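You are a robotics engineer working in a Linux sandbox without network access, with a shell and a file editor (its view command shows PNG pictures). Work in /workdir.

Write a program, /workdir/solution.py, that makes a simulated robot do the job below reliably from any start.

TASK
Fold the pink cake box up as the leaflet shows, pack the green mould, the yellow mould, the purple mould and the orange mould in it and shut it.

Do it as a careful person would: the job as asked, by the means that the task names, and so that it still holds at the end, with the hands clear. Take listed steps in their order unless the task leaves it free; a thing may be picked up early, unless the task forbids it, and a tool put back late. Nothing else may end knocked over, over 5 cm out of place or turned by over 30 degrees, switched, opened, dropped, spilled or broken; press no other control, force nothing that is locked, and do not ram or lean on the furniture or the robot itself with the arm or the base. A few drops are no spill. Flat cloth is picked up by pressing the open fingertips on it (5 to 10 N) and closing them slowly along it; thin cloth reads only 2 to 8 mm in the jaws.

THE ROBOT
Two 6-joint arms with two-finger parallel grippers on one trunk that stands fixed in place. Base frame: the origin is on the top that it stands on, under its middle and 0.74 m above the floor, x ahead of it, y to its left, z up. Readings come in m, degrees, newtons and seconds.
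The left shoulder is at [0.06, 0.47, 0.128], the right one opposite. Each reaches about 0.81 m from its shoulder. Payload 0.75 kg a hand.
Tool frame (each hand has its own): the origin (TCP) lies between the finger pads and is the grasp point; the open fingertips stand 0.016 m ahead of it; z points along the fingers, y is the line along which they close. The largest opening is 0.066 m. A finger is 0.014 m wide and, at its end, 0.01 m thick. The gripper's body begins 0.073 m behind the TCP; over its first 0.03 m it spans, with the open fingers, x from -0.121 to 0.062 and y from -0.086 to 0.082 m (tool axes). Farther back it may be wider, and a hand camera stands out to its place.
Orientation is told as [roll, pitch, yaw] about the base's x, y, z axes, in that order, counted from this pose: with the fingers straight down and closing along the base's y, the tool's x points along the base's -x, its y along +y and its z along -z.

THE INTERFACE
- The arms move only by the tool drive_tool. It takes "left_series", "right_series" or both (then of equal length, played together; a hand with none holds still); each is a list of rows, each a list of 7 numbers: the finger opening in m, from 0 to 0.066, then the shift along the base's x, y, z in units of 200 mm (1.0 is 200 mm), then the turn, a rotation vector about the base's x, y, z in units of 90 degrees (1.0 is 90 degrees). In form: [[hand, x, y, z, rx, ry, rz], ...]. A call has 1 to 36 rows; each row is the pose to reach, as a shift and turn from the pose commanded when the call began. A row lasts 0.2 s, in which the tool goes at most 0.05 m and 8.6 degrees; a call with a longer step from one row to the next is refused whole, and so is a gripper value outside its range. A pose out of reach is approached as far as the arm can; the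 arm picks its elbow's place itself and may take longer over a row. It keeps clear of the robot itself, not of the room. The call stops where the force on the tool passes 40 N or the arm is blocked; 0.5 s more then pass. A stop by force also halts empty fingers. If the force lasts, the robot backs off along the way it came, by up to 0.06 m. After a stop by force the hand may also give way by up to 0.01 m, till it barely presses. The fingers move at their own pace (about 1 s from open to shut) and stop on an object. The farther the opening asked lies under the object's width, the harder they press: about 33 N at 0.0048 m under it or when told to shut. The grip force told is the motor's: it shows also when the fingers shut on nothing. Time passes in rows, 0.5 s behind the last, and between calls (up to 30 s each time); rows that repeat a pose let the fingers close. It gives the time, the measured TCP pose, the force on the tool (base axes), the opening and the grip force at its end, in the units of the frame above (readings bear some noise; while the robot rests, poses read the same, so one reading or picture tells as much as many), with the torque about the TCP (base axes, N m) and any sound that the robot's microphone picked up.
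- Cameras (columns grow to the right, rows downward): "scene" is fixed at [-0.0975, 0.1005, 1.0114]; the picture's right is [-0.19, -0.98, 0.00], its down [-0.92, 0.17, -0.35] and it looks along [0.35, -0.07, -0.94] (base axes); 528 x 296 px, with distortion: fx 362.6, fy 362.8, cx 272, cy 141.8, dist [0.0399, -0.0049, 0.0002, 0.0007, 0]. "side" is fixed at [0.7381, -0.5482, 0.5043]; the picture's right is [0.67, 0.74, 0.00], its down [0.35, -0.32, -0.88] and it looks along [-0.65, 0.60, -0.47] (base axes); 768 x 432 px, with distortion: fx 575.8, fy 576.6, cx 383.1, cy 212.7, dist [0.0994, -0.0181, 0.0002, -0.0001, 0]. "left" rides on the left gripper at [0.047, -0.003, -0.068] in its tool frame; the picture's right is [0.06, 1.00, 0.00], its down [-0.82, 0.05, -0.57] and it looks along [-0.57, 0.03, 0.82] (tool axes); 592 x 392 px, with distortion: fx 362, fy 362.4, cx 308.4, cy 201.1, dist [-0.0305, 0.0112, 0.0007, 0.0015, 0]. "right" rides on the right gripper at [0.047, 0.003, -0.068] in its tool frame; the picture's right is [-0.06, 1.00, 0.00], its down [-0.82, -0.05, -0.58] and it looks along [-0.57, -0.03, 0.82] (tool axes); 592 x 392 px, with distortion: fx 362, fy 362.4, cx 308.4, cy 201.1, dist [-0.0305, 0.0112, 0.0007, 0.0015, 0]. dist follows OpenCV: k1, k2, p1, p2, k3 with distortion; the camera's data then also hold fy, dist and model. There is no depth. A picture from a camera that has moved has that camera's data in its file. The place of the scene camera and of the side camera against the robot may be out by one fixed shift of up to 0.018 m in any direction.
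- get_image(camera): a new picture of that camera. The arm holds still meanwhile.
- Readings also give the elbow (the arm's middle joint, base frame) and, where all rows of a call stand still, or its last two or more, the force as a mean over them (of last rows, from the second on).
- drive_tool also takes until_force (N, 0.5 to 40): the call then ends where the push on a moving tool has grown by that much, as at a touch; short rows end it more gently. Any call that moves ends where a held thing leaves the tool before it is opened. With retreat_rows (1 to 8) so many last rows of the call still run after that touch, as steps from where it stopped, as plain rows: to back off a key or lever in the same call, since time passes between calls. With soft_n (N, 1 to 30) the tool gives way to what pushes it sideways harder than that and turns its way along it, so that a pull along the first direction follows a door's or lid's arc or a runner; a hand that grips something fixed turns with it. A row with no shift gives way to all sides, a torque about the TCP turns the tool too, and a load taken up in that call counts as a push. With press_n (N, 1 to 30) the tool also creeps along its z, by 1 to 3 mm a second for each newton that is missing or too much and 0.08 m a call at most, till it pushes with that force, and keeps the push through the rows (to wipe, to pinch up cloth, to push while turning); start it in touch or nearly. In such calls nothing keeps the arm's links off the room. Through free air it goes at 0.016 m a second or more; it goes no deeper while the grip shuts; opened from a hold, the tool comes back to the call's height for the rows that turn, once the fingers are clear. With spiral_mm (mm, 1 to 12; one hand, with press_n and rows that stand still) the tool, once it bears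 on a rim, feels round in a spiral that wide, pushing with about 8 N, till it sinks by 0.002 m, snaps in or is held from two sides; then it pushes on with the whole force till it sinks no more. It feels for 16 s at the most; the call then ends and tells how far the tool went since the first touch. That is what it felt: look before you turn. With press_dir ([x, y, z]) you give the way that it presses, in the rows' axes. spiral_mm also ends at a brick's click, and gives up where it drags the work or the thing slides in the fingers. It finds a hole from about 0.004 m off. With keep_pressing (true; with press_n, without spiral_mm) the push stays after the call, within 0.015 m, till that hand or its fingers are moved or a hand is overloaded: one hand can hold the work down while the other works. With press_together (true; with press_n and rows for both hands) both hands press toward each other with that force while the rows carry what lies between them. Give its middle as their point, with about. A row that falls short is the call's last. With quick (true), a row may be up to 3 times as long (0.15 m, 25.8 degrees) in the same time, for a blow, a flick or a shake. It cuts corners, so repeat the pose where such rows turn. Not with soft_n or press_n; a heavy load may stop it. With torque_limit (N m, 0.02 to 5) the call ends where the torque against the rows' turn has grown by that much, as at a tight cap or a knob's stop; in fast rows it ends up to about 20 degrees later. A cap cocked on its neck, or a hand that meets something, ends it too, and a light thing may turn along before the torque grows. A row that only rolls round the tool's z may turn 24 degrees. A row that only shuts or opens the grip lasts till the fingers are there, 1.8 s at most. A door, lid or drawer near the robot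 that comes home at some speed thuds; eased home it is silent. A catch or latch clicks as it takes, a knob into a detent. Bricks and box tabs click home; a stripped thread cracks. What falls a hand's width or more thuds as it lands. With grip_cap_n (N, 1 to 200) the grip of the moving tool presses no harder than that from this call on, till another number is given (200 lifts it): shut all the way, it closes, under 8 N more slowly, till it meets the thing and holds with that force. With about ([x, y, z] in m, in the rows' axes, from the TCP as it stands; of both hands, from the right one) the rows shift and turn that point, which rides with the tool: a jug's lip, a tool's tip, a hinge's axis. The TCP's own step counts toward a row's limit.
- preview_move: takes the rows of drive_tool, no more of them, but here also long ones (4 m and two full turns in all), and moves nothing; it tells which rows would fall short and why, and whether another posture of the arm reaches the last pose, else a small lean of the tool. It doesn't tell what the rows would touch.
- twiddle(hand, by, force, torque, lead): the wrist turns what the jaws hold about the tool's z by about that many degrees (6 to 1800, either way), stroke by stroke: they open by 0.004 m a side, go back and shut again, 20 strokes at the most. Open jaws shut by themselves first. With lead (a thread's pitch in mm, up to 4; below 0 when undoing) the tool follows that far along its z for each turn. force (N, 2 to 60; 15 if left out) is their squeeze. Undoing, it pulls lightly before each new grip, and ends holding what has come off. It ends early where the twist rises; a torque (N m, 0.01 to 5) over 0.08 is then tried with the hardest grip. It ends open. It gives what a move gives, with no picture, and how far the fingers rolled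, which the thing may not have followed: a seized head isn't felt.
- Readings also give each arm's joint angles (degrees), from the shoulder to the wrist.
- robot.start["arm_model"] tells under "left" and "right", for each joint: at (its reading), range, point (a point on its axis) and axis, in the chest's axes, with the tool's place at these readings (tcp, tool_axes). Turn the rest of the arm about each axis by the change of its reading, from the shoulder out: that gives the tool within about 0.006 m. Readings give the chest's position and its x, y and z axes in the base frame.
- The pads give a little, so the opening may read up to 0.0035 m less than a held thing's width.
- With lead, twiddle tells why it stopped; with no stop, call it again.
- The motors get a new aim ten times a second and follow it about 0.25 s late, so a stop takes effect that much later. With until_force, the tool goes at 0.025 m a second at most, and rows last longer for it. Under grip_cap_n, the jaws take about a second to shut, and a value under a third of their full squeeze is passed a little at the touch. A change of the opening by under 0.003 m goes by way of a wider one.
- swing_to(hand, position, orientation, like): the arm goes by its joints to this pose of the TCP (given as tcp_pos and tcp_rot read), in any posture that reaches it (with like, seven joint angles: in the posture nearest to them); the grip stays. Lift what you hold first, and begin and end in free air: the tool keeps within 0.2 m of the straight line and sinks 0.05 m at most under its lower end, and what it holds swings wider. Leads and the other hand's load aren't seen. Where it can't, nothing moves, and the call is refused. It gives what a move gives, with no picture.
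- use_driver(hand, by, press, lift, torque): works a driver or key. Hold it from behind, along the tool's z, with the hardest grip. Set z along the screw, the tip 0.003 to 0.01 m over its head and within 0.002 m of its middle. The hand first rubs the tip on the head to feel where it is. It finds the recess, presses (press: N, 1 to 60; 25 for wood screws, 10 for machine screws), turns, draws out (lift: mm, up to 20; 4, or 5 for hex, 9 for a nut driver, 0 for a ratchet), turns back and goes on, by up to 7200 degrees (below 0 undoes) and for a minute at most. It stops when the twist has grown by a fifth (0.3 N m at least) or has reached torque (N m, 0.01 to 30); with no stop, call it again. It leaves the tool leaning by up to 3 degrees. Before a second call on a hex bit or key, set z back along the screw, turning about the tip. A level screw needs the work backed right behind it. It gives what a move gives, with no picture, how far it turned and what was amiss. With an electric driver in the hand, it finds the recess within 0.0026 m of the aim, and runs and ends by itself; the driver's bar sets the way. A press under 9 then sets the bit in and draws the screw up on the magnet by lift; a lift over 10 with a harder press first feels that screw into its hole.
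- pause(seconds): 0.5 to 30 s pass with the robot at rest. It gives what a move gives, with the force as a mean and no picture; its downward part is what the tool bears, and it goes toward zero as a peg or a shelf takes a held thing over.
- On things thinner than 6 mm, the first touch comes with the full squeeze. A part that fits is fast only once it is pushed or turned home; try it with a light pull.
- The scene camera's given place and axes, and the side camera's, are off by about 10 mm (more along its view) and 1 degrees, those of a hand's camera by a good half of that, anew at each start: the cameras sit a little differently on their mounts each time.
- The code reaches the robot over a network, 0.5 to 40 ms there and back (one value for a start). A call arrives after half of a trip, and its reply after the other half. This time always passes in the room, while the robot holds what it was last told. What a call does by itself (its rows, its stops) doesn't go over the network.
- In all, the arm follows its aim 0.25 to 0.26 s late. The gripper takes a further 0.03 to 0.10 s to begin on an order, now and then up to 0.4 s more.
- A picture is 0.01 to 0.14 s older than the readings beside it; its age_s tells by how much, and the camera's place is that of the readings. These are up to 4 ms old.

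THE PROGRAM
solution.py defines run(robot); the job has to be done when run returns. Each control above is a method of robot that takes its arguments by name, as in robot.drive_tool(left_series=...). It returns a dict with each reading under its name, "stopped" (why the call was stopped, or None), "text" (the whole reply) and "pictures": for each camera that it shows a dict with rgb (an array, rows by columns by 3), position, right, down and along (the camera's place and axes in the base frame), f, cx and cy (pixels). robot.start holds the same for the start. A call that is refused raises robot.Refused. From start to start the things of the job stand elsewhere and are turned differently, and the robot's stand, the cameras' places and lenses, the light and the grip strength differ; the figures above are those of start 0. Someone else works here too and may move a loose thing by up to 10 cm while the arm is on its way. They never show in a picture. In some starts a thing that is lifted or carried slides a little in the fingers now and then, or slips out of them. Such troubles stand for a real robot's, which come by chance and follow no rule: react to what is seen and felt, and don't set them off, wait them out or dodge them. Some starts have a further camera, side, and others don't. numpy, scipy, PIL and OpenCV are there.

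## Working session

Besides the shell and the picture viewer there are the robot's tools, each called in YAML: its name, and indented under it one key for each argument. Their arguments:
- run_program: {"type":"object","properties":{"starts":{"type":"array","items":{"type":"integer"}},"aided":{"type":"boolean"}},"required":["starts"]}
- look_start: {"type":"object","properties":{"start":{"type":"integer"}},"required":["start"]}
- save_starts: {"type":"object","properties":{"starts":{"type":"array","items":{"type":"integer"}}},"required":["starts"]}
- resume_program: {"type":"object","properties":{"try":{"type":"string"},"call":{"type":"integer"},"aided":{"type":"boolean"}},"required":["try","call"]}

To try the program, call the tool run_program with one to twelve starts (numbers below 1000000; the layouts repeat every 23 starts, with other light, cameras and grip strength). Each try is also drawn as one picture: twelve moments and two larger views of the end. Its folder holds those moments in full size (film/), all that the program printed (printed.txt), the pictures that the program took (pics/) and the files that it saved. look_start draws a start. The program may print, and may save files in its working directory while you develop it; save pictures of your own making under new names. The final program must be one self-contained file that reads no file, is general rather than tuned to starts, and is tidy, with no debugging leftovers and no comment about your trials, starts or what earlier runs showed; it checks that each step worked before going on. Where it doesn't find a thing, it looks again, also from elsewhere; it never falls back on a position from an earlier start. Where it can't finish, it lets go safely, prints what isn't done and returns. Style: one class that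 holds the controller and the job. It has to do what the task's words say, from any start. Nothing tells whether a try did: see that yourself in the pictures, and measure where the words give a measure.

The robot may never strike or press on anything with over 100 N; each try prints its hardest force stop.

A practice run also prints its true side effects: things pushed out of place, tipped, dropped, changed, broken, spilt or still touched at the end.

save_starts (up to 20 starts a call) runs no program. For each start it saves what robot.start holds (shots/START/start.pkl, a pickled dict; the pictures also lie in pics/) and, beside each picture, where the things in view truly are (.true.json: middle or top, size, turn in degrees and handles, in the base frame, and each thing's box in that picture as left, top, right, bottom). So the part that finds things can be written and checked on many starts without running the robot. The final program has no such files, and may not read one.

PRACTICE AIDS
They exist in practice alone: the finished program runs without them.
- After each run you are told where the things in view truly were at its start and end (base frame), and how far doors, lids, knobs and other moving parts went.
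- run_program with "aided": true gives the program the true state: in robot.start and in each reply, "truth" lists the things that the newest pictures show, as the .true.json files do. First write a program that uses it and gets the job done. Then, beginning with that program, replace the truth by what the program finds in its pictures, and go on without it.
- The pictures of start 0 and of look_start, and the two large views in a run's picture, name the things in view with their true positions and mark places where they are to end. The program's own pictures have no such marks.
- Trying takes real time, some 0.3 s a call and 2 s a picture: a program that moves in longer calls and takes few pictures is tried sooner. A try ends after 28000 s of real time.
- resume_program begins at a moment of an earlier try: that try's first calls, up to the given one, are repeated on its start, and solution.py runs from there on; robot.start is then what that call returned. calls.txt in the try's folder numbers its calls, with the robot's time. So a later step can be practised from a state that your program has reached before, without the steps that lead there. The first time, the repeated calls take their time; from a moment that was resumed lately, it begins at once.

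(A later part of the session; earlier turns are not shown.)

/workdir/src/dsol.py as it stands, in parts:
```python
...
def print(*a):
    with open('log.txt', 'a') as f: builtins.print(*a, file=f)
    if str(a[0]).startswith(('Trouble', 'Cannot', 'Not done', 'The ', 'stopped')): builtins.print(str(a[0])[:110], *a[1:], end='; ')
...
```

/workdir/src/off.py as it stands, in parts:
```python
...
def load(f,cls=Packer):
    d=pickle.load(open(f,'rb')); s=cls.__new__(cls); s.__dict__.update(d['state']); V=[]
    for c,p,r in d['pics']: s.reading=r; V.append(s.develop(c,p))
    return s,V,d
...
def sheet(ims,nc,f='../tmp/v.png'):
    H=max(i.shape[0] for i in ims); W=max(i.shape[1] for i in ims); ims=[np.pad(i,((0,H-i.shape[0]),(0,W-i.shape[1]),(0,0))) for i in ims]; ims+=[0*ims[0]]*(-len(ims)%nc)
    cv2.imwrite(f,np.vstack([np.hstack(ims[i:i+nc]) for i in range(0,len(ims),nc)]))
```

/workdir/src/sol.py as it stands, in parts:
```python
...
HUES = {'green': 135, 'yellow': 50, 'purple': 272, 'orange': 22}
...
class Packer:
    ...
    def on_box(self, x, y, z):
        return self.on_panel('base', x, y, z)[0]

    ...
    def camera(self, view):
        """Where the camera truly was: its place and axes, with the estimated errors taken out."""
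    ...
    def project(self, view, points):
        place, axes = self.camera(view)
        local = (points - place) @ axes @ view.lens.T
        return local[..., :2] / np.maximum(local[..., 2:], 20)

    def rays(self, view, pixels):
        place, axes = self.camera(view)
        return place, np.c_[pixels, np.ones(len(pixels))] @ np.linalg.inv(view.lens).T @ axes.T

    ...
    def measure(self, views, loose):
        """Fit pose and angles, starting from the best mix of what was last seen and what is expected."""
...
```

```bash
cd /workdir/runs; for s in 10 12 15; do echo == $s; sed -n '/tuck_flap_folded/,$p' 073_start$s/log.txt | cut -c1-200; done
```

```text
== 10
tuck_flap_folded #354
  look30 0.78 t869 (271 -31 -1) err[-4.5  0.9  0.3] be-=84[89]
    tight fold_tuck left (20, 1) margin 19@1 room 10@13
  look31 0.90 t903 (270 -33 -0) err[-4.7 -0.2  0.8] tuck=67 be-=84[89]
  trace 68[69]
wing+_folded #371
  look32 0.89 t933 (271 -36 0) err[-4.5  0.1  0.3] be+=81[90] wing+=92 be-=84[90]
  trace 92[92]
wing-_folded #379
    tight grab_side left (1, 32, 14) margin 26@0 room 9@1
  look33 0.86 t954 (268 22 -1) err[-4.8  4.2  0.4] tilt1 be+=81[90]
    STOP #394 stopped in row 2 (right hand): the held thing left the tool; the commanded pose is now the [array([-4.,  4.,  0.]), array([-1., -0., -1.])]
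  look34 0.87 t984 (267 26 -1) err[-4.9  4.5  0.8] be+=81[90] wing-=88
  trace 88[87]
lid_shut #401
  look35 0.87 t996 (267 22 -1) err[-4.9 -0.2 -0.1] be+=81[90] i+=100[94] i-=99[94]
  look36 0.84 t1030 (272 28 -3) err[-5.   3.2  0.7] back=93 lid=52 tuck=55 be+=81[90] i+=100[94]
lid_shut #417
  look37 0.86 t1068 (297 68 -8) err[-6.2  2.6  0.4] front=89 be+=81[90] i+=100[94]
lid_shut #426
  look38 0.86 t1104 (301 81 -8) err[-5.7  2.5  0.4] be+=81[90] i+=100[94]
lid_shut #435
  look39 0.87 t1141 (301 90 -9) err[-6.   3.1  0.5] be+=81[90] i+=100[94]
Not done: the lid shut
== 12
tuck_flap_folded #394
  look30 0.92 t1018 (197 -55 -0) err[ 2.5 -2.1  0.6] fe-=95[90] be-=82[89] top-=80[87] i-=100[94]
    tight fold_tuck left (20, -1) margin 4@0 room 10@14
  look31 0.90 t1058 (196 -58 1) err[ 3.5 -2.9  0.6] tuck=67 fe-=95[90] be-=82[89] top-=80[87] i-=100[93]
  trace 68[68]
wing+_folded #411
    tight fold_wing left (70, -1) margin 5@1 room 6@9
  look32 0.93 t1094 (197 -61 1) err[ 3.3 -4.   0.8] back=90 be+=84[90] wing+=93 fe-=95[90] be-=82[90] top-=80[88] i-=100[93]
  trace 95[92]
wing-_folded #419
    tight grab_side left (1, 32, 14) margin 35@0 room 9@1
  look33 0.89 t1115 (198 47 -0) err[ 3.1  1.8 -0.2] be+=84[90] i+=102[96]
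    tight fold_wing right (70, -1) margin 8@1 room 6@9
  look34 0.92 t1148 (198 50 -1) err[2.4 2.  0.1] be+=84[90] i+=102[96] be-=81[90] wing-=93 top-=80[87]
  trace 95[93]
lid_shut #439
  look35 0.92 t1159 (197 47 -1) err[ 2.6 -3.4  0.2] be+=84[90] i+=102[95] fe-=95[90] be-=81[90] top-=80[87] i-=100[93]
    tight shut left (30, 1) margin 37@0 room -12@0
    !! travel room left -12 shut
  look36 0.83 t1193 (203 53 -3) err[ 2.1 -0.8  0.8] lid=51 tuck=55 be+=84[90] i+=102[95] fe-=95[90] top-=80[87]
lid_shut #455
  look37 0.87 t1231 (212 72 -5) err[ 2.2 -0.3 -0.1] be+=84[90] i+=102[95] fe-=95[90] top-=80[87]
lid_shut #464
  look38 0.83 t1269 (219 89 -6) err[ 1.5 -0.1  0.7] be+=84[90] i+=102[95] fe-=95[90] top-=81[87]
lid_shut #473
  look39 0.85 t1307 (241 124 -14) err[ 1.1 -0.4  0.4] be+=84[90] i+=102[95] fe-=95[90]
Not done: the lid shut
== 15
tuck_flap_folded #345
  look28 0.82 t875 (272 -31 -0) err[-5.2  3.5  0.6] be-=83[89] i-=103[96]
    tight fold_tuck left (20, -1) margin 17@1 room 10@13
  look29 0.92 t913 (270 -33 1) err[-5.7  2.8  0.5] tuck=67 be-=83[89] i-=103[95]
  trace 68[69]
wing+_folded #362
  look30 0.93 t946 (273 -38 1) err[-5.3  2.3  0.9] wing+=86 be-=83[90] i-=103[95]
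  trace 88[86]
wing-_folded #370
    tight grab_side left (1, 32, 14) margin 26@0 room 8@1
  look31 0.93 t967 (271 20 0) err[-5.9  5.3  0.5]
  look32 0.92 t996 (271 22 0) err[-6.4  5.9  0.2] be-=82[90] wing-=92
  trace 92[92]
lid_shut #390
  look33 0.95 t1007 (269 23 0) err[-5.7  2.7  1.1] be-=82[90] i-=103[95]
  look34 0.90 t1040 (276 24 -2) err[-7.2  4.7  0.4] lid=51 tuck=56
lid_shut #406
  look35 0.94 t1080 (283 41 -3) err[-7.4  4.5  0.4]
lid_shut #415
  look36 0.91 t1118 (291 60 -3) err[-8.   5.1  0.3]
lid_shut #424
  look37 0.89 t1155 (292 70 -2) err[-7.6  4.9  0.5]
Not done: the lid shut
```

```bash
cd /workdir/runs; for s in 1 9 13; do echo == $s; sed -n '/green_mould/,/tuck_flap_folded/p' 073_start$s/log.txt | cut -c1-170; done; grep -h above 073*/log.txt | awk '{printf "%.1f ", $2}'
```

```text
== 1
green_mould_packed #244
  look21 0.85 t627 (276 21 -0) err[ 0.5 -4.  -0.2] fe-=96[90] be-=81[89]
  look22 0.80 t637 (276 22 -0) err[ 2.4 -4.9 -0.1] be+=83[89] fe-=96[90] be-=81[89]
  mould [160.6 222.5  10.8] err [ 3.6 -4.5  1.3]
    above None
Trouble with getting the green mould packed: the green mould is no longer where it was
  look23 0.88 t657 (274 23 -0) err[ 0.2 -3.6 -0.3] be+=83[89] fe-=96[90]
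green_mould_packed #269
  mould [160.3 222.7  10.7] err [ 3.3 -4.3  1.2]
    above 10.486169176810044
Trouble with getting the green mould packed: the green mould is no longer where it was
  look24 0.88 t693 (274 23 -0) err[ 0.1 -3.8 -0.3] tuck=-12 be+=83[89] fe-=96[90]
green_mould_packed #283
  mould [160.3 222.8  10.1] err [ 3.3 -4.2  0.6]
    above None
Trouble with getting the green mould packed: the green mould is no longer where it was
  look25 0.88 t728 (274 24 -0) err[ 0.2 -3.5 -0.3] be+=83[89] fe-=96[90]
green_mould_packed #297
  mould [160.5 222.8  10.1] err [ 3.5 -4.2  0.6]
    tight pack left (30,) margin 32@0 room 10@1
    above 1.0897899128832866
  look26 0.74 t774 (277 22 -0) err[ 3.  -5.5 -0.1] fe-=96[90] be-=79[89]
yellow_mould_packed #314
  mould [223.7 278.1   9.8] err [ 3.7 -3.9  0.3]
    above 0.6947010729353369
  look27 0.78 t809 (281 22 -1) err[ 1.3 -5.3 -0.8] fe-=96[90] be-=78[89]
purple_mould_packed #331
  mould [173.1 289.9  10.6] err [ 4.1 -4.1  1.1]
    above 0.7923283388689407
  look28 0.79 t848 (281 22 -1) err[ 1.9 -4.8 -0.6] be+=83[89] fe-=96[90] be-=78[89]
purple_mould_packed #348
    tight locate left (-90, 180) margin -7@0 room 24@0
  mould [269.7  44.3   3.8] err [ 2.7 -5.7  1.3]
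    tight pack left (30,) margin 13@0 room 0@1
    above 1.1160822834281208
  look29 0.79 t933 (285 22 -2) err[ 1.8 -5.8 -0. ] be+=83[89] fe-=96[90] be-=78[89]
purple_mould_packed #375
    tight locate left (-90, 180) margin -7@0 room 24@0
  mould [268.5  45.5   3.6] err [ 2.5 -5.5  1.1]
    tight pack left (0,) margin 30@1 room 2@1
    above 0.9407878016561929
  look30 0.78 t1010 (285 22 -2) err[ 1.7 -4.7  0. ] be+=83[89] fe-=96[90] be-=78[89]
purple_mould_packed #402
    tight locate left (-90, 180) margin -7@0 room 21@0
  mould [272.8  44.7   3.5] err [ 2.8 -5.3  1. ]
    tight pack left (90,) margin 31@1 room 0@1
    above 4.9430511922963865
    STOP #420 stopped in row 3 (left hand): the force on the tool passed its limit at 42 N (the readings [array([-2.,  4.,  5.]), array([-1.,  0., -0.])]
Trouble with getting the purple mould packed: stopped in row 3 (left hand): the force on the tool passed its limit at 42 N (the readings are from after the stop); the com
  look31 0.86 t1109 (289 17 -3) err[-0.  -4.  -0.6] be+=83[89] fe-=96[90]
orange_mould_packed #433
  mould [168.7 341.1  10.5] err [ 4.7 -3.9  1. ]
    above 0.9496960213000505
  look32 0.78 t1142 (291 16 -2) err[ 1.9 -5.4 -0.4] be+=83[89] fe-=96[90] be-=78[89]
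tuck_flap_folded #450
== 9
green_mould_packed #253
  look22 0.89 t631 (274 19 -0) err[ 3.1  0.2 -0. ] be-=83[89] top-=80[86] i-=100[93]
  look23 0.83 t642 (276 20 -0) err[ 4.7  0.1 -0.1] be+=83[89] top+=80[86] i+=100[94] be-=83[89] top-=80[86] i-=100[93]
  mould [129.  333.7   9.5] err [5.  1.7 0. ]
    above 3.245175733713002
  look24 0.82 t676 (282 20 -0) err[ 3.8  0.5 -0.1] be+=83[89] top+=80[86] i+=100[94] be-=83[89] top-=80[86] i-=100[93]
green_mould_packed #281
    tight locate left (-90, 180) margin -7@0 room 0@0
    tight locate left (-90, 180) margin -7@0 room 13@0
Trouble with getting the green mould packed: the green mould was not found
  look25 0.89 t795 (308 -90 -47) err[ 2.8 -0.8 -0.6] tuck=-14 be+=83[89] top+=80[86] i+=100[94] top-=80[86]
yellow_mould_packed #303
  mould [ 47.3 314.3   9.1] err [ 5.3  1.3 -0.4]
    tight pack left (-90,) margin 40@1 room 7@1
    above 2.95586985930743
    !! travel room left -16 pack
    !! margin left 2 move
    STOP #315 stopped in row 5 (left hand): the force on the tool passed its limit at 43 N (the readings [array([  8., -10.,   5.]), array([-6., -5., -5.])]
Trouble with getting the yellow mould packed: stopped in row 5 (left hand): the force on the tool passed its limit at 43 N (the readings are from after the stop); the com
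    !! travel room left -22 attempt
    !! margin left 2 move
    !! margin left 2 move
    STOP #320 stopped in row 1 (left hand): the force on the tool passed its limit at 40 N (the readings [array([ 6., -9.,  5.]), array([-4., -3., -3.])]
Trouble with letting go: stopped in row 1 (left hand): the force on the tool passed its limit at 40 N (the readings are from after the stop); the commanded pose is now th
    !! margin left 2 move
Trouble with letting go: row 1 steps farther than a row can; nothing moved
    !! margin left 2 move
Trouble with letting go: row 1 steps farther than a row can; nothing moved
    !! margin right 1 move
Trouble with letting go: row 2 steps farther than a row can; nothing moved
    !! margin right 1 move
Trouble with letting go: row 2 steps farther than a row can; nothing moved
    !! margin right 1 move
Trouble with letting go: row 2 steps farther than a row can; nothing moved
    !! travel room left -3 park
  look26 0.60 t876 (269 -64 -39) err[ 1.8  1.1 -0.3] back=121[90] lid=-3[48] tuck=-21[-72] be+=83[90] wing+=-11 top+=80[94] i+=100[86] wing-=-17[-10]
  look27 0.54 t876 (252 -85 -39) err[-14.5 -19.7  -0.2] back=93[90] lid=31[48] tuck=-7[-72] be+=83[90] wing+=10[-10] o+=96[90] top+=118[94] i+=126[86] wing-=41[-10] o-=11
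yellow_mould_packed #340
  mould [203.5  19.9   0. ] err [ 4.5 -0.1  0.5]
    above 1.8484267149443239
    !! travel room left -16 pack
    !! margin left 2 move
    !! margin left 2 move
    !! margin left 2 move
    !! travel room left -5 view_from
  look28 0.52 t912 (379 -30 -37) err[ 4.3 -0.2  0.1] back=117[91] lid=-3[53] tuck=-22[-58] be+=83[90] wing+=-9 o+=91 top+=80[95] i+=100 be-=83[90] wing-=-5[-11] o-=90 top
  look29 0.58 t912 (380 -29 -37) err[5.1 0.6 0.1] back=125[91] lid=-7[53] tuck=-38[-58] be+=51[90] o+=96 top+=80[95] be-=83[90] wing-=-19[-11] top-=80[95] i-=100[85]
  look30 0.51 t912 (379 -30 -37) err[ 4.4 -0.3  0.1] back=117[91] lid=-4[53] tuck=-22[-58] be+=83[90] wing+=-3[-11] o+=90 top+=80[95] be-=83[90] wing-=-5[-11] top-=80[95]
  look31 0.52 t912 (379 -30 -37) err[ 4.2 -0.3  0.1] back=116[91] lid=-3[53] tuck=-22[-58] be+=83[90] wing+=-8[-11] top+=80[95] be-=83[90] wing-=-5[-11] top-=80[95] i-=10
  look32 0.63 t912 (380 -30 -37) err[ 4.7  0.2 -0. ] back=120[91] lid=-3[53] tuck=-22[-58] be+=83[90] wing+=-3[-11] top+=80[95] be-=83[90] wing-=-17[-11] top-=80[95] i-=1
  look33 0.52 t912 (380 -30 -37) err[ 4.6 -0.   0. ] back=118[91] lid=-4[53] tuck=-22[-58] be+=83[90] wing+=0[-11] top+=80[95] be-=83[90] wing-=-8[-11] top-=80[95] i-=100
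  look34 0.49 t912 (380 -30 -37) err[ 4.6 -0.2  0. ] back=119[91] lid=-4[53] tuck=-23[-58] be+=83[90] wing+=-2[-11] top+=80[95] be-=83[90] wing-=-13 top-=80[95] i-=100[85
  look35 0.51 t912 (379 -30 -37) err[ 4.2 -0.4  0.1] back=117[91] lid=-3[53] tuck=-22[-58] be+=83[90] wing+=-6[-11] top+=80[95] be-=83[90] wing-=-6[-11] top-=80[95] i-=10
  look36 0.47 t912 (380 -30 -37) err[ 4.6 -0.2  0.1] back=119[91] lid=-4[53] tuck=-25[-58] be+=83[90] wing+=-0[-11] top+=80[95] be-=83[90] top-=80[95] i-=100[85]
green_mould_packed #357
    tight locate left (-120, 90) margin 3@0 room 66@0
    tight locate left (-90, 180) margin -7@0 room 24@0
    tight locate left (-90, 180) margin -7@0 room 16@0
Trouble with getting the green mould packed: the green mould was not found
  look37 0.64 t974 (378 -29 -37) err[2.6 0.9 0.1] back=125[91] lid=-3[53] tuck=-19[-58] wing+=-15[-11] top+=80[95] i+=100[85] wing-=-24[-11]
  look38 0.62 t974 (378 -29 -37) err[2.9 0.5 0.1] back=114[91] lid=9[53] tuck=-5[-58] be+=92[90] wing+=-0[-11] top+=79[95] i+=101[85] wing-=-6[-11]
yellow_mould_packed #379
  mould [210.8  15.    0. ] err [3.8 1.  0.5]
    above 2.4886817619849246
    !! margin left 2 move
    !! margin left 2 move
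    STOP #392 stopped in row 8 (left hand): the force on the tool passed its limit at 40 N (the readings [array([  7., -10.,   4.]), array([-3., -1., -2.])]
Trouble with getting the yellow mould packed: stopped in row 8 (left hand): the force on the tool passed its limit at 40 N (the readings are from after the stop); the com
    !! travel room left -4 attempt
    !! margin left 2 move
    !! margin left 2 move
    !! margin left 2 move
    !! travel room left -5 park
  look39 0.62 t1066 (384 -31 -39) err[1.  1.4 0.5] back=126[91] lid=-3[54] tuck=-21[-59] wing+=-12 top+=80[95] i+=100[85] wing-=-23[-11]
  look40 0.63 t1066 (384 -31 -39) err[1.1 1.2 0.4] back=126[91] lid=-3[54] tuck=-20[-59] top+=81[95] i+=101[85] wing-=-22[-11]
yellow_mould_packed #405
  mould [291.5  62.8   0. ] err [ 4.5 -0.2  0.5]
    above 2.007810750669118
    !! margin left 2 move
    !! margin left 2 move
    !! margin left 2 move
  look41 0.65 t1138 (355 -73 -42) err[ 4.4  0.1 -0.4] back=122[91] lid=-2[54] tuck=-19[-59] top+=80[95] i+=100[85] be-=83[90] wing-=-27[-11] top-=80[95]
  look42 0.57 t1138 (357 -72 -42) err[ 5.6  1.2 -0.5] back=121[91] lid=0[54] tuck=-43[-59] be+=79[90] wing+=-16[-11] top+=80[95] i+=100[85] be-=83[90] wing-=-40[-11] top-
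Not done: the yellow mould packed, the purple mould packed, the orange mould packed, the tuck flap folded, the wing+ folded, the wing- folded, the lid shut
== 13
green_mould_packed #253
  look22 0.88 t636 (276 20 -0) err[ 1. -4. -1.] be-=83[89] top-=80[86] i-=100[94]
  look23 0.83 t646 (279 20 -0) err[ 4.2 -4.5 -1.1] be+=83[89] i+=100[94] be-=83[89] top-=80[86] i-=100[94]
  mould [219.2 347.8  10.7] err [ 5.2 -3.2  1.2]
    above 1.2873307980043296
  look24 0.84 t677 (288 19 3) err[ 2.9 -5.3 -1. ] be+=83[89] i+=100[94] be-=83[89] top-=80[86] i-=100[94]
green_mould_packed #281
Trouble with getting the green mould packed: the green mould was not found
  look25 0.87 t705 (286 20 3) err[ 1.2 -3.7 -1. ] be+=83[89] i+=100[94] top-=80[86] i-=100[94]
yellow_mould_packed #303
  mould [152.6 296.3  10. ] err [ 4.6 -2.7  0.5]
    above 1.326871366399949
  look26 0.76 t745 (290 19 3) err[ 4.1 -4.5 -1.2] i+=100[94] be-=83[89] top-=80[86] i-=100[94]
purple_mould_packed #320
  mould [270.3 281.2  10.6] err [ 4.3 -3.8  1.1]
    above 0.9424726392965234
  look27 0.79 t787 (292 20 2) err[ 2.1 -4.1 -0.8] front=83[88] be+=83[89] i+=100[94] be-=83[89] top-=80[86] i-=100[94]
purple_mould_packed #337
    tight locate left (-90, 180) margin -8@0 room 34@0
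  mould [278.1  41.7   6.6] err [ 3.1 -4.3  4.1]
    tight pack left (30,) margin 7@0 room 2@1
    above 1.9845825937914732
  look28 0.80 t851 (294 21 1) err[ 1.3 -4.5 -1. ] front=83[88] be+=83[89] i+=100[94] be-=83[89] top-=80[86] i-=100[94]
purple_mould_packed #364
    tight locate left (-90, 180) margin -8@0 room 33@0
  mould [280.   43.8   5.3] err [ 2.  -4.2  2.8]
    tight pack left (0,) margin 27@0 room 2@1
    above 2.1135542878549285
  look29 0.78 t909 (296 21 0) err[ 1.3 -5.2 -0.9] front=83[88] be+=83[89] i+=100[94] be-=83[89] wing-=7[0] top-=80[86] i-=100[94]
purple_mould_packed #391
    tight locate left (-90, 180) margin -8@0 room 33@0
  mould [281.9  43.2   5.6] err [ 2.9 -3.8  3.1]
    tight pack left (0,) margin 27@0 room 3@1
    above 2.0466055554834766
  look30 0.81 t964 (297 22 -0) err[ 1.2 -5.3 -0.4] front=83[88] be+=83[89] i+=100[94] be-=83[89] top-=80[85] i-=100[94]
Not done: the purple mould packed, the orange mould packed, the tuck flap folded, the wing+ folded, the wing- folded, the lid shut
0.0 10.5 0.0 1.1 0.7 0.8 1.1 0.9 4.9 0.9 1.4 2.1 2.3 2.4 0.7 1.3 0.6 1.3 10.5 0.6 1.3 1.3 0.9 2.0 2.1 2.0 1.2 1.1 0.8 0.8 0.6 1.2 1.2 1.4 1.3 1.6 1.7 3.3 3.3 2.6 41.5 1.5 1.3 1.5 2.1 1.3 1.3 1.2 1.4 1.2 0.9 0.5 0.8 1.2 1.2 0.9 0.6 1.2 1.1 0.9 1.1 0.7 1.7 1.2 3.2 3.0 1.8 2.5 2.0 
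```

```bash
cd /workdir/runs; ls 073_start15 | head -80 | tr '\n' ' '; ls 073_start15/pics | tail -24 | tr '\n' ' '; ls 073_start15/film; sed -n '390,407p' 073_start15/calls.txt | cut -c1-220; cat ../tmp/mm.py; for s in 1 4 6 8 14 16 17; do echo == $s; sed -n '/wing+_folded/,$p' 073_start$s/log.txt | grep -v look | cut -c1-100 | tr '\n' ';'; echo; done
```

```text
at_back_ear+_folded_124.pkl at_back_ear-_folded_102.pkl at_back_wall_folded_71.pkl at_blank_found_0.pkl at_front_ear+_folded_143.pkl at_front_ear-_folded_117.pkl at_front_wall_folded_44.pkl at_green_mould_packed_244.pkl at_green_mould_packed_272.pkl at_lid_shut_390.pkl at_lid_shut_406.pkl at_lid_shut_415.pkl at_lid_shut_424.pkl at_orange_mould_packed_328.pkl at_purple_mould_packed_311.pkl at_side_flap+_raised_150.pkl at_side_flap-_raised_160.pkl at_side_wall+_locked_210.pkl at_side_wall-_locked_182.pkl at_tuck_flap_folded_345.pkl at_wing+_folded_362.pkl at_wing-_folded_370.pkl at_yellow_mould_packed_294.pkl calls.txt film film.png log.txt look01.pkl look02.pkl look03.pkl look04.pkl look05.pkl look06.pkl look07.pkl look08.pkl look09.pkl look10.pkl look11.pkl look12.pkl look13.pkl look14.pkl look15.pkl look16.pkl look17.pkl look18.pkl look19.pkl look20.pkl look21.pkl look22.pkl look23.pkl look24.pkl look25.pkl look26.pkl look27.pkl look28.pkl look29.pkl look30.pkl look31.pkl look32.pkl look33.pkl look34.pkl look35.pkl look36.pkl look37.pkl pics printed.txt solution.py 441_left.json 441_left.png 443_right.json 443_right.png 444_scene.json 444_scene.png 450_left.json 450_left.png 452_right.json 452_right.png 453_scene.json 453_scene.png 459_left.json 459_left.png 461_right.json 461_right.png 462_scene.json 462_scene.png 468_left.json 468_left.png 470_right.json 470_right.png 471_scene.json 471_scene.png 00_0s.png
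01_74s.png
02_209s.png
03_346s.png
04_501s.png
05_616s.png
06_703s.png
07_777s.png
08_875s.png
09_967s.png
10_1080s.png
11_1163s.png
390 995.7 s get_image
391 998.8 s drive_tool
392 1000.1 s drive_tool
393 1001.1 s drive_tool
394 1003.8 s drive_tool
395 1007.2 s drive_tool
396 1007.2 s get_image
397 1007.3 s get_image
398 1014.1 s drive_tool
399 1020.5 s drive_tool
400 1033.0 s pause
401 1035.6 s drive_tool
402 1038.3 s drive_tool
403 1038.3 s get_image
404 1040.4 s drive_tool
405 1040.4 s get_image
406 1040.5 s get_image
407 1052.4 s drive_tool
import sys,cv2,numpy as np,os
# usage: mm.py out ncol width files...
out,nc,w=sys.argv[1],int(sys.argv[2]),int(sys.argv[3])
ims=[]
for f in sys.argv[4:]:
    im=cv2.imread(f); h=int(im.shape[0]*w/im.shape[1])
    im=cv2.resize(im,(w,h),interpolation=cv2.INTER_AREA if w<im.shape[1] else cv2.INTER_CUBIC)
    cv2.putText(im,os.path.basename(f)[:-4],(4,14),0,0.5,(0,255,255),1)
    ims.append(im)
H=max(i.shape[0] for i in ims)
ims=[np.pad(i,((0,H-i.shape[0]),(0,0),(0,0))) for i in ims]
while len(ims)%nc: ims.append(np.zeros_like(ims[0]))
cv2.imwrite(out,np.vstack([np.hstack(ims[i:i+nc]) for i in range(0,len(ims),nc)]))
== 1
wing+_folded #467;  trace 92[91];wing-_folded #475;    tight grab_side left (1, 32, 14) margin 24@0 room 9@1;  trace 92[89];lid_shut #495;The box is packed and shut.;
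== 4
wing+_folded #371;  trace 92[92];wing-_folded #379;  trace 92[92];lid_shut #399;The box is packed and shut.;
== 6
wing+_folded #443;  trace 92[92];wing-_folded #451;    tight grab_side left (1, 32, 14) margin 28@0 room 9@1;  trace 92[91];lid_shut #471;The box is packed and shut.;
== 8
wing+_folded #438;  trace 90[89];wing-_folded #446;    tight grab_side left (1, 32, 14) margin 27@0 room 9@1;  trace 90[88];lid_shut #466;The box is packed and shut.;
== 14
wing+_folded #349;  trace 92[92];wing-_folded #357;    tight grab_side left (1, 32, 14) margin 25@0 room 9@1;  trace 92[91];lid_shut #377;The box is packed and shut.;
== 16
wing+_folded #466;  trace 95[92];wing-_folded #474;    tight grab_side left (1, 32, 14) margin 25@0 room 9@1;  trace 95[93];lid_shut #494;The box is packed and shut.;
== 17
wing+_folded #362;  trace 92[91];wing-_folded #370;    tight grab_side left (1, 32, 14) margin 25@0 room 9@1;  trace 92[92];lid_shut #390;The box is packed and shut.;
```

View /workdir/runs/073_start15/film.png

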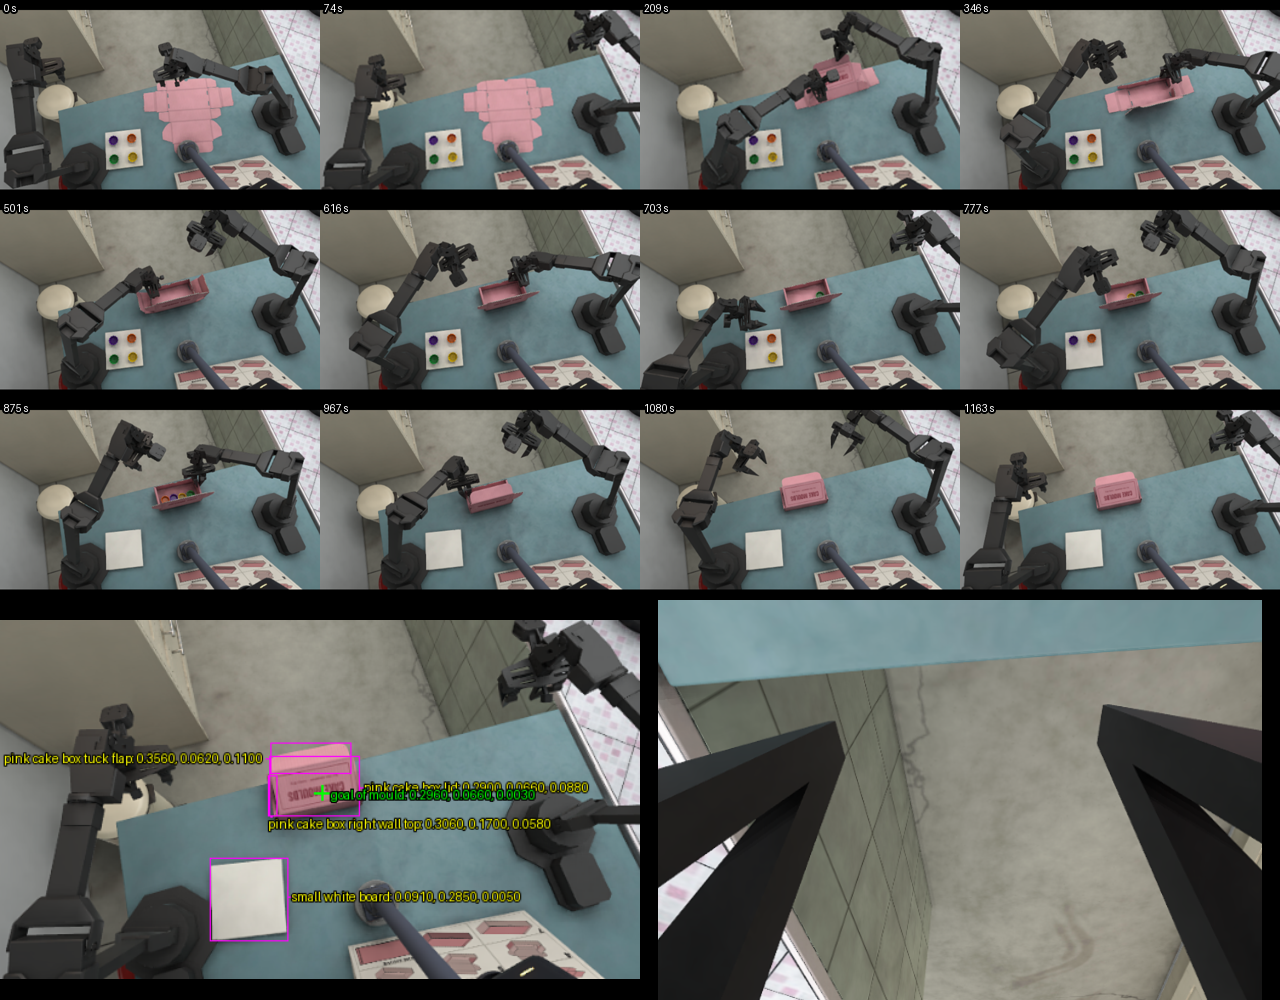

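```bash
cd /workdir/runs; grep -l "shut:" */log.txt | tail -5; f=$(grep -l "shut:" */log.txt | tail -1); sed -n '/lid_shut/,$p' $f | cut -c1-170; for s in 1 4 6 8 14 16 17 10 12 15; do echo -n "$s: "; sed -n '/lid_shut/,$p' 073_start$s/log.txt | grep look | head -2 | cut -c1-62 | tr '\n' ' '; grep "  mould" 073_start$s/log.txt | head -1; done; cat ../src/t9.py ../src/off.py
```

```text
063_start11/log.txt
071_start10/log.txt
lid_shut #370
  look33 0.87 t911 (266 23 -1) err[-4.3  0.2  0.7] be+=83[90] fe-=95[90] be-=81[90]
  look34 0.73 t944 (338 31 -9) err[-3.9  3.1  0.6] lid=8[11] tuck=57 be+=83[90] i+=100[95] fe-=95[90] top-=88[94]
    tight shut left (50, 1) margin 8@8 room 16@9
    NOTE #391 heard: thud
Trouble on the way to the lid shut: the box was not recognised
    !! margin right 2 withdraw
Cannot go on: the box was not recognised
Not done: the lid shut
1:   look38 0.88 t1290 (267 21 -1) err[ 0.3 -4.9 -0.6] lid=-3[-1]   look39 0.87 t1323 (265 24 -0) err[-0.9 -2.3 -0.4] back=94 li   mould [160.6 222.5  10.8] err [ 3.6 -4.5  1.3]
4:   look35 0.88 t997 (268 22 0) err[-2.7 -4.1 -0.9] front=75[89]   look36 0.85 t1055 (268 24 -0) err[-4.7 -2.3 -0.1] front=87 b   mould [104.4 250.2   8.9] err [-0.6 -1.8 -0.6]
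6:   look36 0.91 t1222 (239 35 -0) err[-7.  -1.3 -0. ] back=92 to   look37 0.94 t1268 (238 38 0) err[-7.2  1.2  0.2] lid=86 tuck   mould [242.8 320.   11. ] err [-5.2 -0.   1.5]
8:   look36 0.96 t1219 (247 32 -0) err[ 1.6 -1.6 -0.2] be+=83[90]   look37 0.93 t1262 (246 34 -0) err[ 1.2  1.2 -0.1] back=94 li   mould [ 50.1 300.8  10.4] err [ 2.1 -1.2  0.9]
14:   look33 0.89 t938 (268 21 0) err[-7.2  0.1  0. ] lid=-3 be+=8   look34 0.92 t990 (267 24 0) err[-7.2  2.1  0.4] lid=85 tuck=   mould [ 87.  222.6   8.9] err [-7.  -0.4 -0.6]
16:   look38 0.93 t1222 (267 21 -0) err[1.5 1.2 0.8] top+=74[86] i   look39 0.88 t1255 (270 22 -0) err[1.  3.3 0.5] back=93 lid=9   mould [ -1.6 258.5   8.8] err [-1.6 -1.5 -0.7]
17:   look33 0.89 t978 (268 21 -1) err[ 2.6 -0.2  0.2] lid=-3[-1]    look34 0.92 t1011 (267 23 -1) err[1.5 1.8 0. ] back=94 lid=8   mould [201.  242.9   9.5] err [ 3.  -0.1  0. ]
10:   look35 0.87 t996 (267 22 -1) err[-4.9 -0.2 -0.1] be+=81[90]    look36 0.84 t1030 (272 28 -3) err[-5.   3.2  0.7] back=93 li   mould [161.  239.8   9. ] err [-5.  -0.2 -0.5]
12:   look35 0.92 t1159 (197 47 -1) err[ 2.6 -3.4  0.2] be+=84[90]   look36 0.83 t1193 (203 53 -3) err[ 2.1 -0.8  0.8] lid=51 tuc   mould [108.8 330.7  11. ] err [ 1.8 -2.3  1.5]
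15:   look33 0.95 t1007 (269 23 0) err[-5.7  2.7  1.1] be-=82[90]    look34 0.90 t1040 (276 24 -2) err[-7.2  4.7  0.4] lid=51 tuc   mould [ 46.5 333.1   7.1] err [-10.5   0.1  -2.4]
from off import *
ims=[]
for f in sys.argv[1:]:
    s,V,d=load('../runs/'+f+'.pkl'); T=d['truth']; q=s.measure(V,s.disturbed); print(f,round(q,2),{k:(round(s.est[k]),round(T.get(k,999))) for k in FOLDS if abs(s.est[k]-T.get(k,0))>6})
    ims+=[draw(s,v,1.1 if v.camera!='scene' else 1.3) for v in V]
sheet(ims,2)
import sys,pickle,time,glob; sys.path.insert(0,'../dev')
from sol import *
np.set_printoptions(precision=1,suppress=True,linewidth=200)
def load(f,cls=Packer):
    d=pickle.load(open(f,'rb')); s=cls.__new__(cls); s.__dict__.update(d['state']); V=[]
    for c,p,r in d['pics']: s.reading=r; V.append(s.develop(c,p))
    return s,V,d
def draw(s,v,k=1):
    im=cv2.resize(v.rgb.clip(0,255).astype(np.uint8)[...,::-1],None,fx=k,fy=k,interpolation=cv2.INTER_CUBIC); m=cv2.resize(v.hidden.astype(np.uint8),None,fx=k,fy=k)>0; im[m]=im[m]*.6
    for n,(R,t) in s.placed().items(): cv2.polylines(im,[((s.project(v,t+(PANELS[n].outline+1.5*Z)@R.T)*k+(k-1)/2)*16).astype(np.int32)],True,(255,255,0),1,cv2.LINE_AA,4) if DRAWMODEL else 0
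    ch,f,n=v.edges; r=s.misfit(v)
    for p,e in zip(f,r): cv2.circle(im,(int(k*p[0]+k/2),int(k*p[1]+k/2)),1,(0,255,0) if abs(e)<1.5 else (0,0,255),-1)
    return im
DRAWMODEL=True
def sheet(ims,nc,f='../tmp/v.png'):
    H=max(i.shape[0] for i in ims); W=max(i.shape[1] for i in ims); ims=[np.pad(i,((0,H-i.shape[0]),(0,W-i.shape[1]),(0,0))) for i in ims]; ims+=[0*ims[0]]*(-len(ims)%nc)
    cv2.imwrite(f,np.vstack([np.hstack(ims[i:i+nc]) for i in range(0,len(ims),nc)]))
```

```bash
cd /workdir/src; export OMP_NUM_THREADS=1; cat > t18.py <<'E'
from off import *
ims=[]
for f,colour in (('073_start9/look24','green'),('073_start13/look24','green'),('073_start13/look27','purple'),('073_start1/look28','purple')):
    s,V,d=load('../runs/'+f+'.pkl'); s.measure(V,s.disturbed)
    for view in V:
        hue, saturation, value = cv2.cvtColor(view.rgb / 255, cv2.COLOR_RGB2HSV).transpose(2, 0, 1)
        width = 13 if colour in ('yellow', 'orange') else 25
        mask = ((abs(hue - HUES[colour]) < width) & (saturation > .5) & (value > .12)).astype(np.uint8)
        for contour in cv2.findContours(cv2.morphologyEx(mask, cv2.MORPH_CLOSE, np.ones((3, 3))),cv2.RETR_EXTERNAL, cv2.CHAIN_APPROX_NONE)[0]:
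            hull = cv2.moments(cv2.convexHull(contour)); left, top, columns, rows = cv2.boundingRect(contour)
            if hull['m00']>30:
                eye, (ray,) = s.rays(view, [[hull['m10'] / hull['m00'], hull['m01'] / hull['m00']]]); depth = (25 - eye[2]) / ray[2]
                print(f,view.camera,'fill %.2f'%(mask[top:top + rows, left:left + columns].sum()/hull['m00']),'size %.2f'%(np.sqrt(hull['m00'] / np.pi) * depth / view.lens[0, 0] / 21))
        c=s.project(view,s.on_box(0,0,20)).astype(int); w=130 if view.camera!='scene' else 52; h=w*2//3
        im=view.rgb.clip(0,255).astype(np.uint8)[...,::-1]; im2=im.copy(); im2[mask>0]=255
        ims+=[cv2.resize(i[max(0,c[1]-h):c[1]+h,max(0,c[0]-w):c[0]+w],(330,220)) for i in (im,im2)]
sheet(ims,4)
E
python3 t18.py
```

```text
073_start9/look24 left fill 0.64 size 0.85
073_start9/look24 scene fill 0.66 size 0.54
073_start13/look24 left fill 0.62 size 0.82
073_start13/look27 left fill 0.56 size 0.93
073_start13/look27 scene fill 0.44 size 0.60
073_start1/look28 left fill 0.54 size 0.92
```

View /workdir/tmp/v.png

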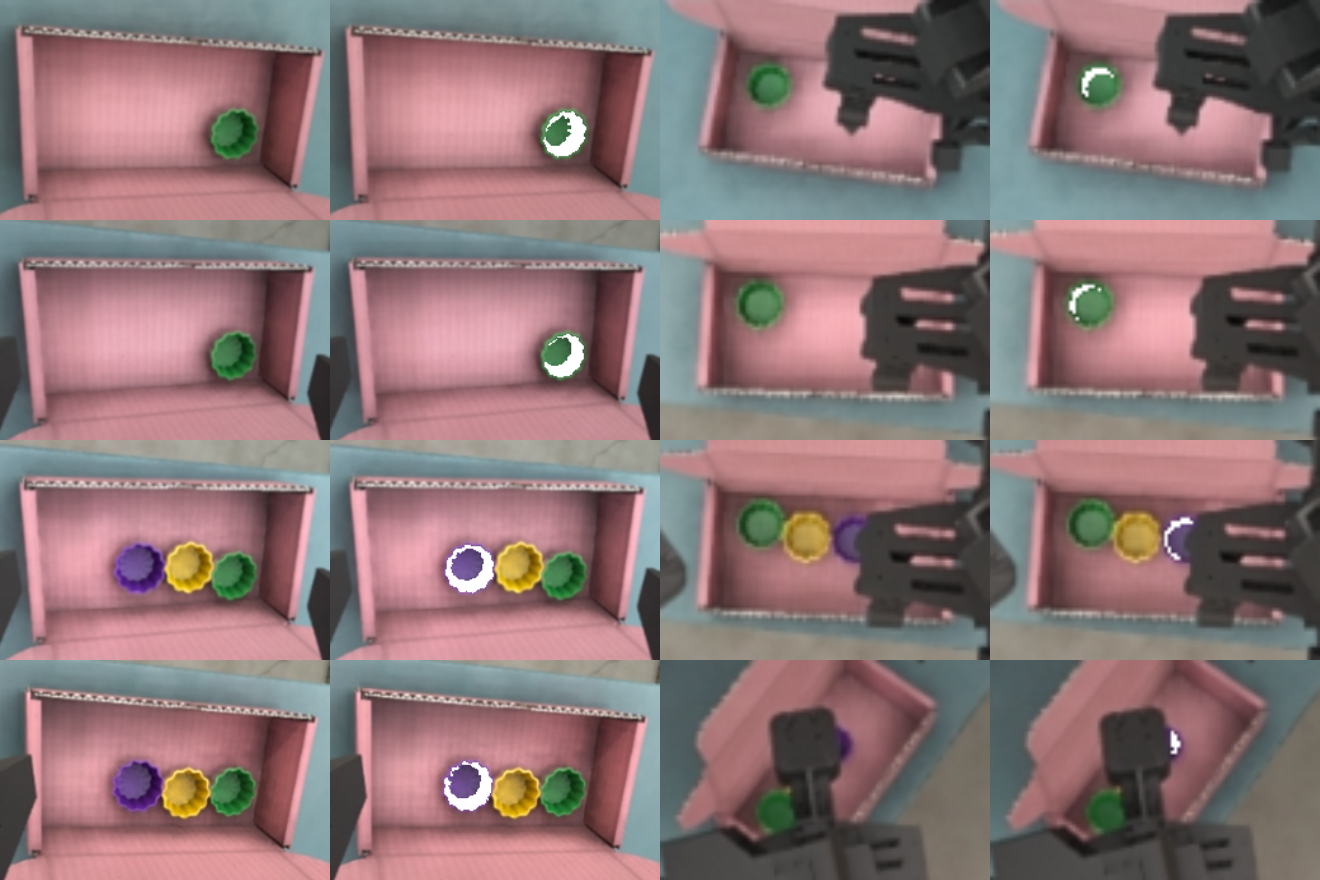

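```bash
cd /workdir/src; export OMP_NUM_THREADS=1; cat > t19.py <<'E'
# colour statistics on the moulds (truth known) and on everything else in the calibration pictures
from off import *
from collections import defaultdict
for run in sorted(glob.glob('../runs/07[13]_start*')):
    s,V,d=load(run+'/look01.pkl'); st=pickle.load(open(sorted(glob.glob(run+'/at_front_wall*'))[0],'rb')); s.est=st['est']; s.edge=st['edge']
    M=st['moulds']; out=defaultdict(list); bg=defaultdict(float)
    for v in V:
        hsv=cv2.cvtColor(v.rgb/255,cv2.COLOR_RGB2HSV); own=np.zeros(hsv.shape[:2],np.uint8)
        for c,f in M.items():
            p=s.project(v,f+17*Z); r=v.lens[0,0]*21/max(50,(f-s.camera(v)[0])@s.camera(v)[1][:,2]); cv2.circle(own,tuple(map(int,p)),int(1.8*r),1,-1)
            m=np.zeros_like(own); cv2.circle(m,tuple(map(int,p)),int(.6*r),1,-1); m=(m>0)&~v.hidden
            if m.sum()>1.1*r*r: out[c].append(hsv[m])
        ys=np.mgrid[:own.shape[0]:4,:own.shape[1]:4].reshape(2,-1); eye,rays=s.rays(v,ys[::-1].T); P=eye-rays*eye[2]/rays[:,2:]
        ok=(rays[:,2]<0)&(P[:,0]>-100)&(P[:,0]<s.edge)&(abs(P[:,1])<400)&(own[tuple(ys)]==0)&~v.hidden[tuple(ys)]&(v.vote[tuple(ys)]<0)
        out['bg'].append(hsv[tuple(ys)][ok])
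    print(run[8:].ljust(12),' | '.join('%s h%3.0f-%3.0f s%.2f-%.2f'%(c[0],*np.percentile(np.concatenate(out[c])[:,0],(10,90)),*np.percentile(np.concatenate(out[c])[:,1],(10,90))) for c in (*HUES,'bg') if out[c]))
E
python3 t19.py
```

```text
071_start0   o h 22- 26 s0.84-0.97 | b h195-205 s0.09-0.33
071_start1   b h176-193 s0.10-0.23
071_start10  b h187-193 s0.14-0.27
071_start12  b h196-237 s0.10-0.32
071_start2   b h189-197 s0.14-0.27
071_start3   b h192-202 s0.20-0.31
071_start4   b h177-188 s0.14-0.26
071_start5   g h133-136 s0.57-0.63 | y h 45- 47 s0.67-0.75 | p h263-265 s0.64-0.69 | b h194-199 s0.21-0.29
071_start6   b h190-200 s0.15-0.29
071_start7   b h187-195 s0.13-0.23
071_start8   b h192-204 s0.23-0.46
071_start9   y h 45- 48 s0.76-0.95 | b h181-188 s0.10-0.25
073_start1   b h 47-193 s0.10-0.23
073_start10  g h123-133 s0.51-0.75 | b h187-193 s0.14-0.27
073_start12  b h196-236 s0.10-0.32
073_start13  g h134-137 s0.54-0.72 | b h190-199 s0.14-0.34
073_start14  b h189-195 s0.19-0.27
073_start15  b h180-191 s0.14-0.26
073_start16  y h 45- 49 s0.77-1.00 | b h186-192 s0.09-0.28
073_start17  b h189-195 s0.20-0.29
073_start4   b h177-188 s0.14-0.26
073_start6   b h190-200 s0.15-0.29
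073_start8   b h192-204 s0.23-0.46
073_start9   y h 45- 48 s0.75-0.96 | b h181-188 s0.10-0.25
```

```bash
cd /workdir/runs/073_start1; grep -n get_image calls.txt | sed -n '58,90p' | awk '{printf "%s ", $1}'; echo; ls pics | grep png | sed -n '62,100p' | tr '\n' ' '
```

```text
236:236 237:237 243:243 244:244 247:247 248:248 254:254 255:255 256:256 258:258 260:260 262:262 266:266 268:268 269:269 270:270 272:272 274:274 276:276 280:280 282:282 283:283 284:284 286:286 288:288 290:290 294:294 296:296 297:297 298:298 300:300 302:302 304:304 
271_left.png 272_scene.png 278_left.png 279_scene.png 282_left.png 283_scene.png 289_left.png 290_scene.png 291_scene.png 293_left.png 295_left.png 297_left.png 301_left.png 303_right.png 304_scene.png 305_scene.png 307_left.png 309_left.png 311_left.png 315_left.png 317_right.png 318_scene.png 319_scene.png 321_left.png 323_left.png 325_left.png 329_left.png 331_right.png 332_scene.png 333_scene.png 335_left.png 337_left.png 339_left.png 349_left.png 350_scene.png 351_scene.png 353_left.png 355_left.png 357_left.png 
```

```bash
cd /workdir/runs/073_start1/pics; python3 /workdir/tmp/mm.py /workdir/tmp/v.png 3 440 293_left.png 295_left.png 297_left.png 311_left.png 325_left.png 339_left.png
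```

```text
(no output)
```

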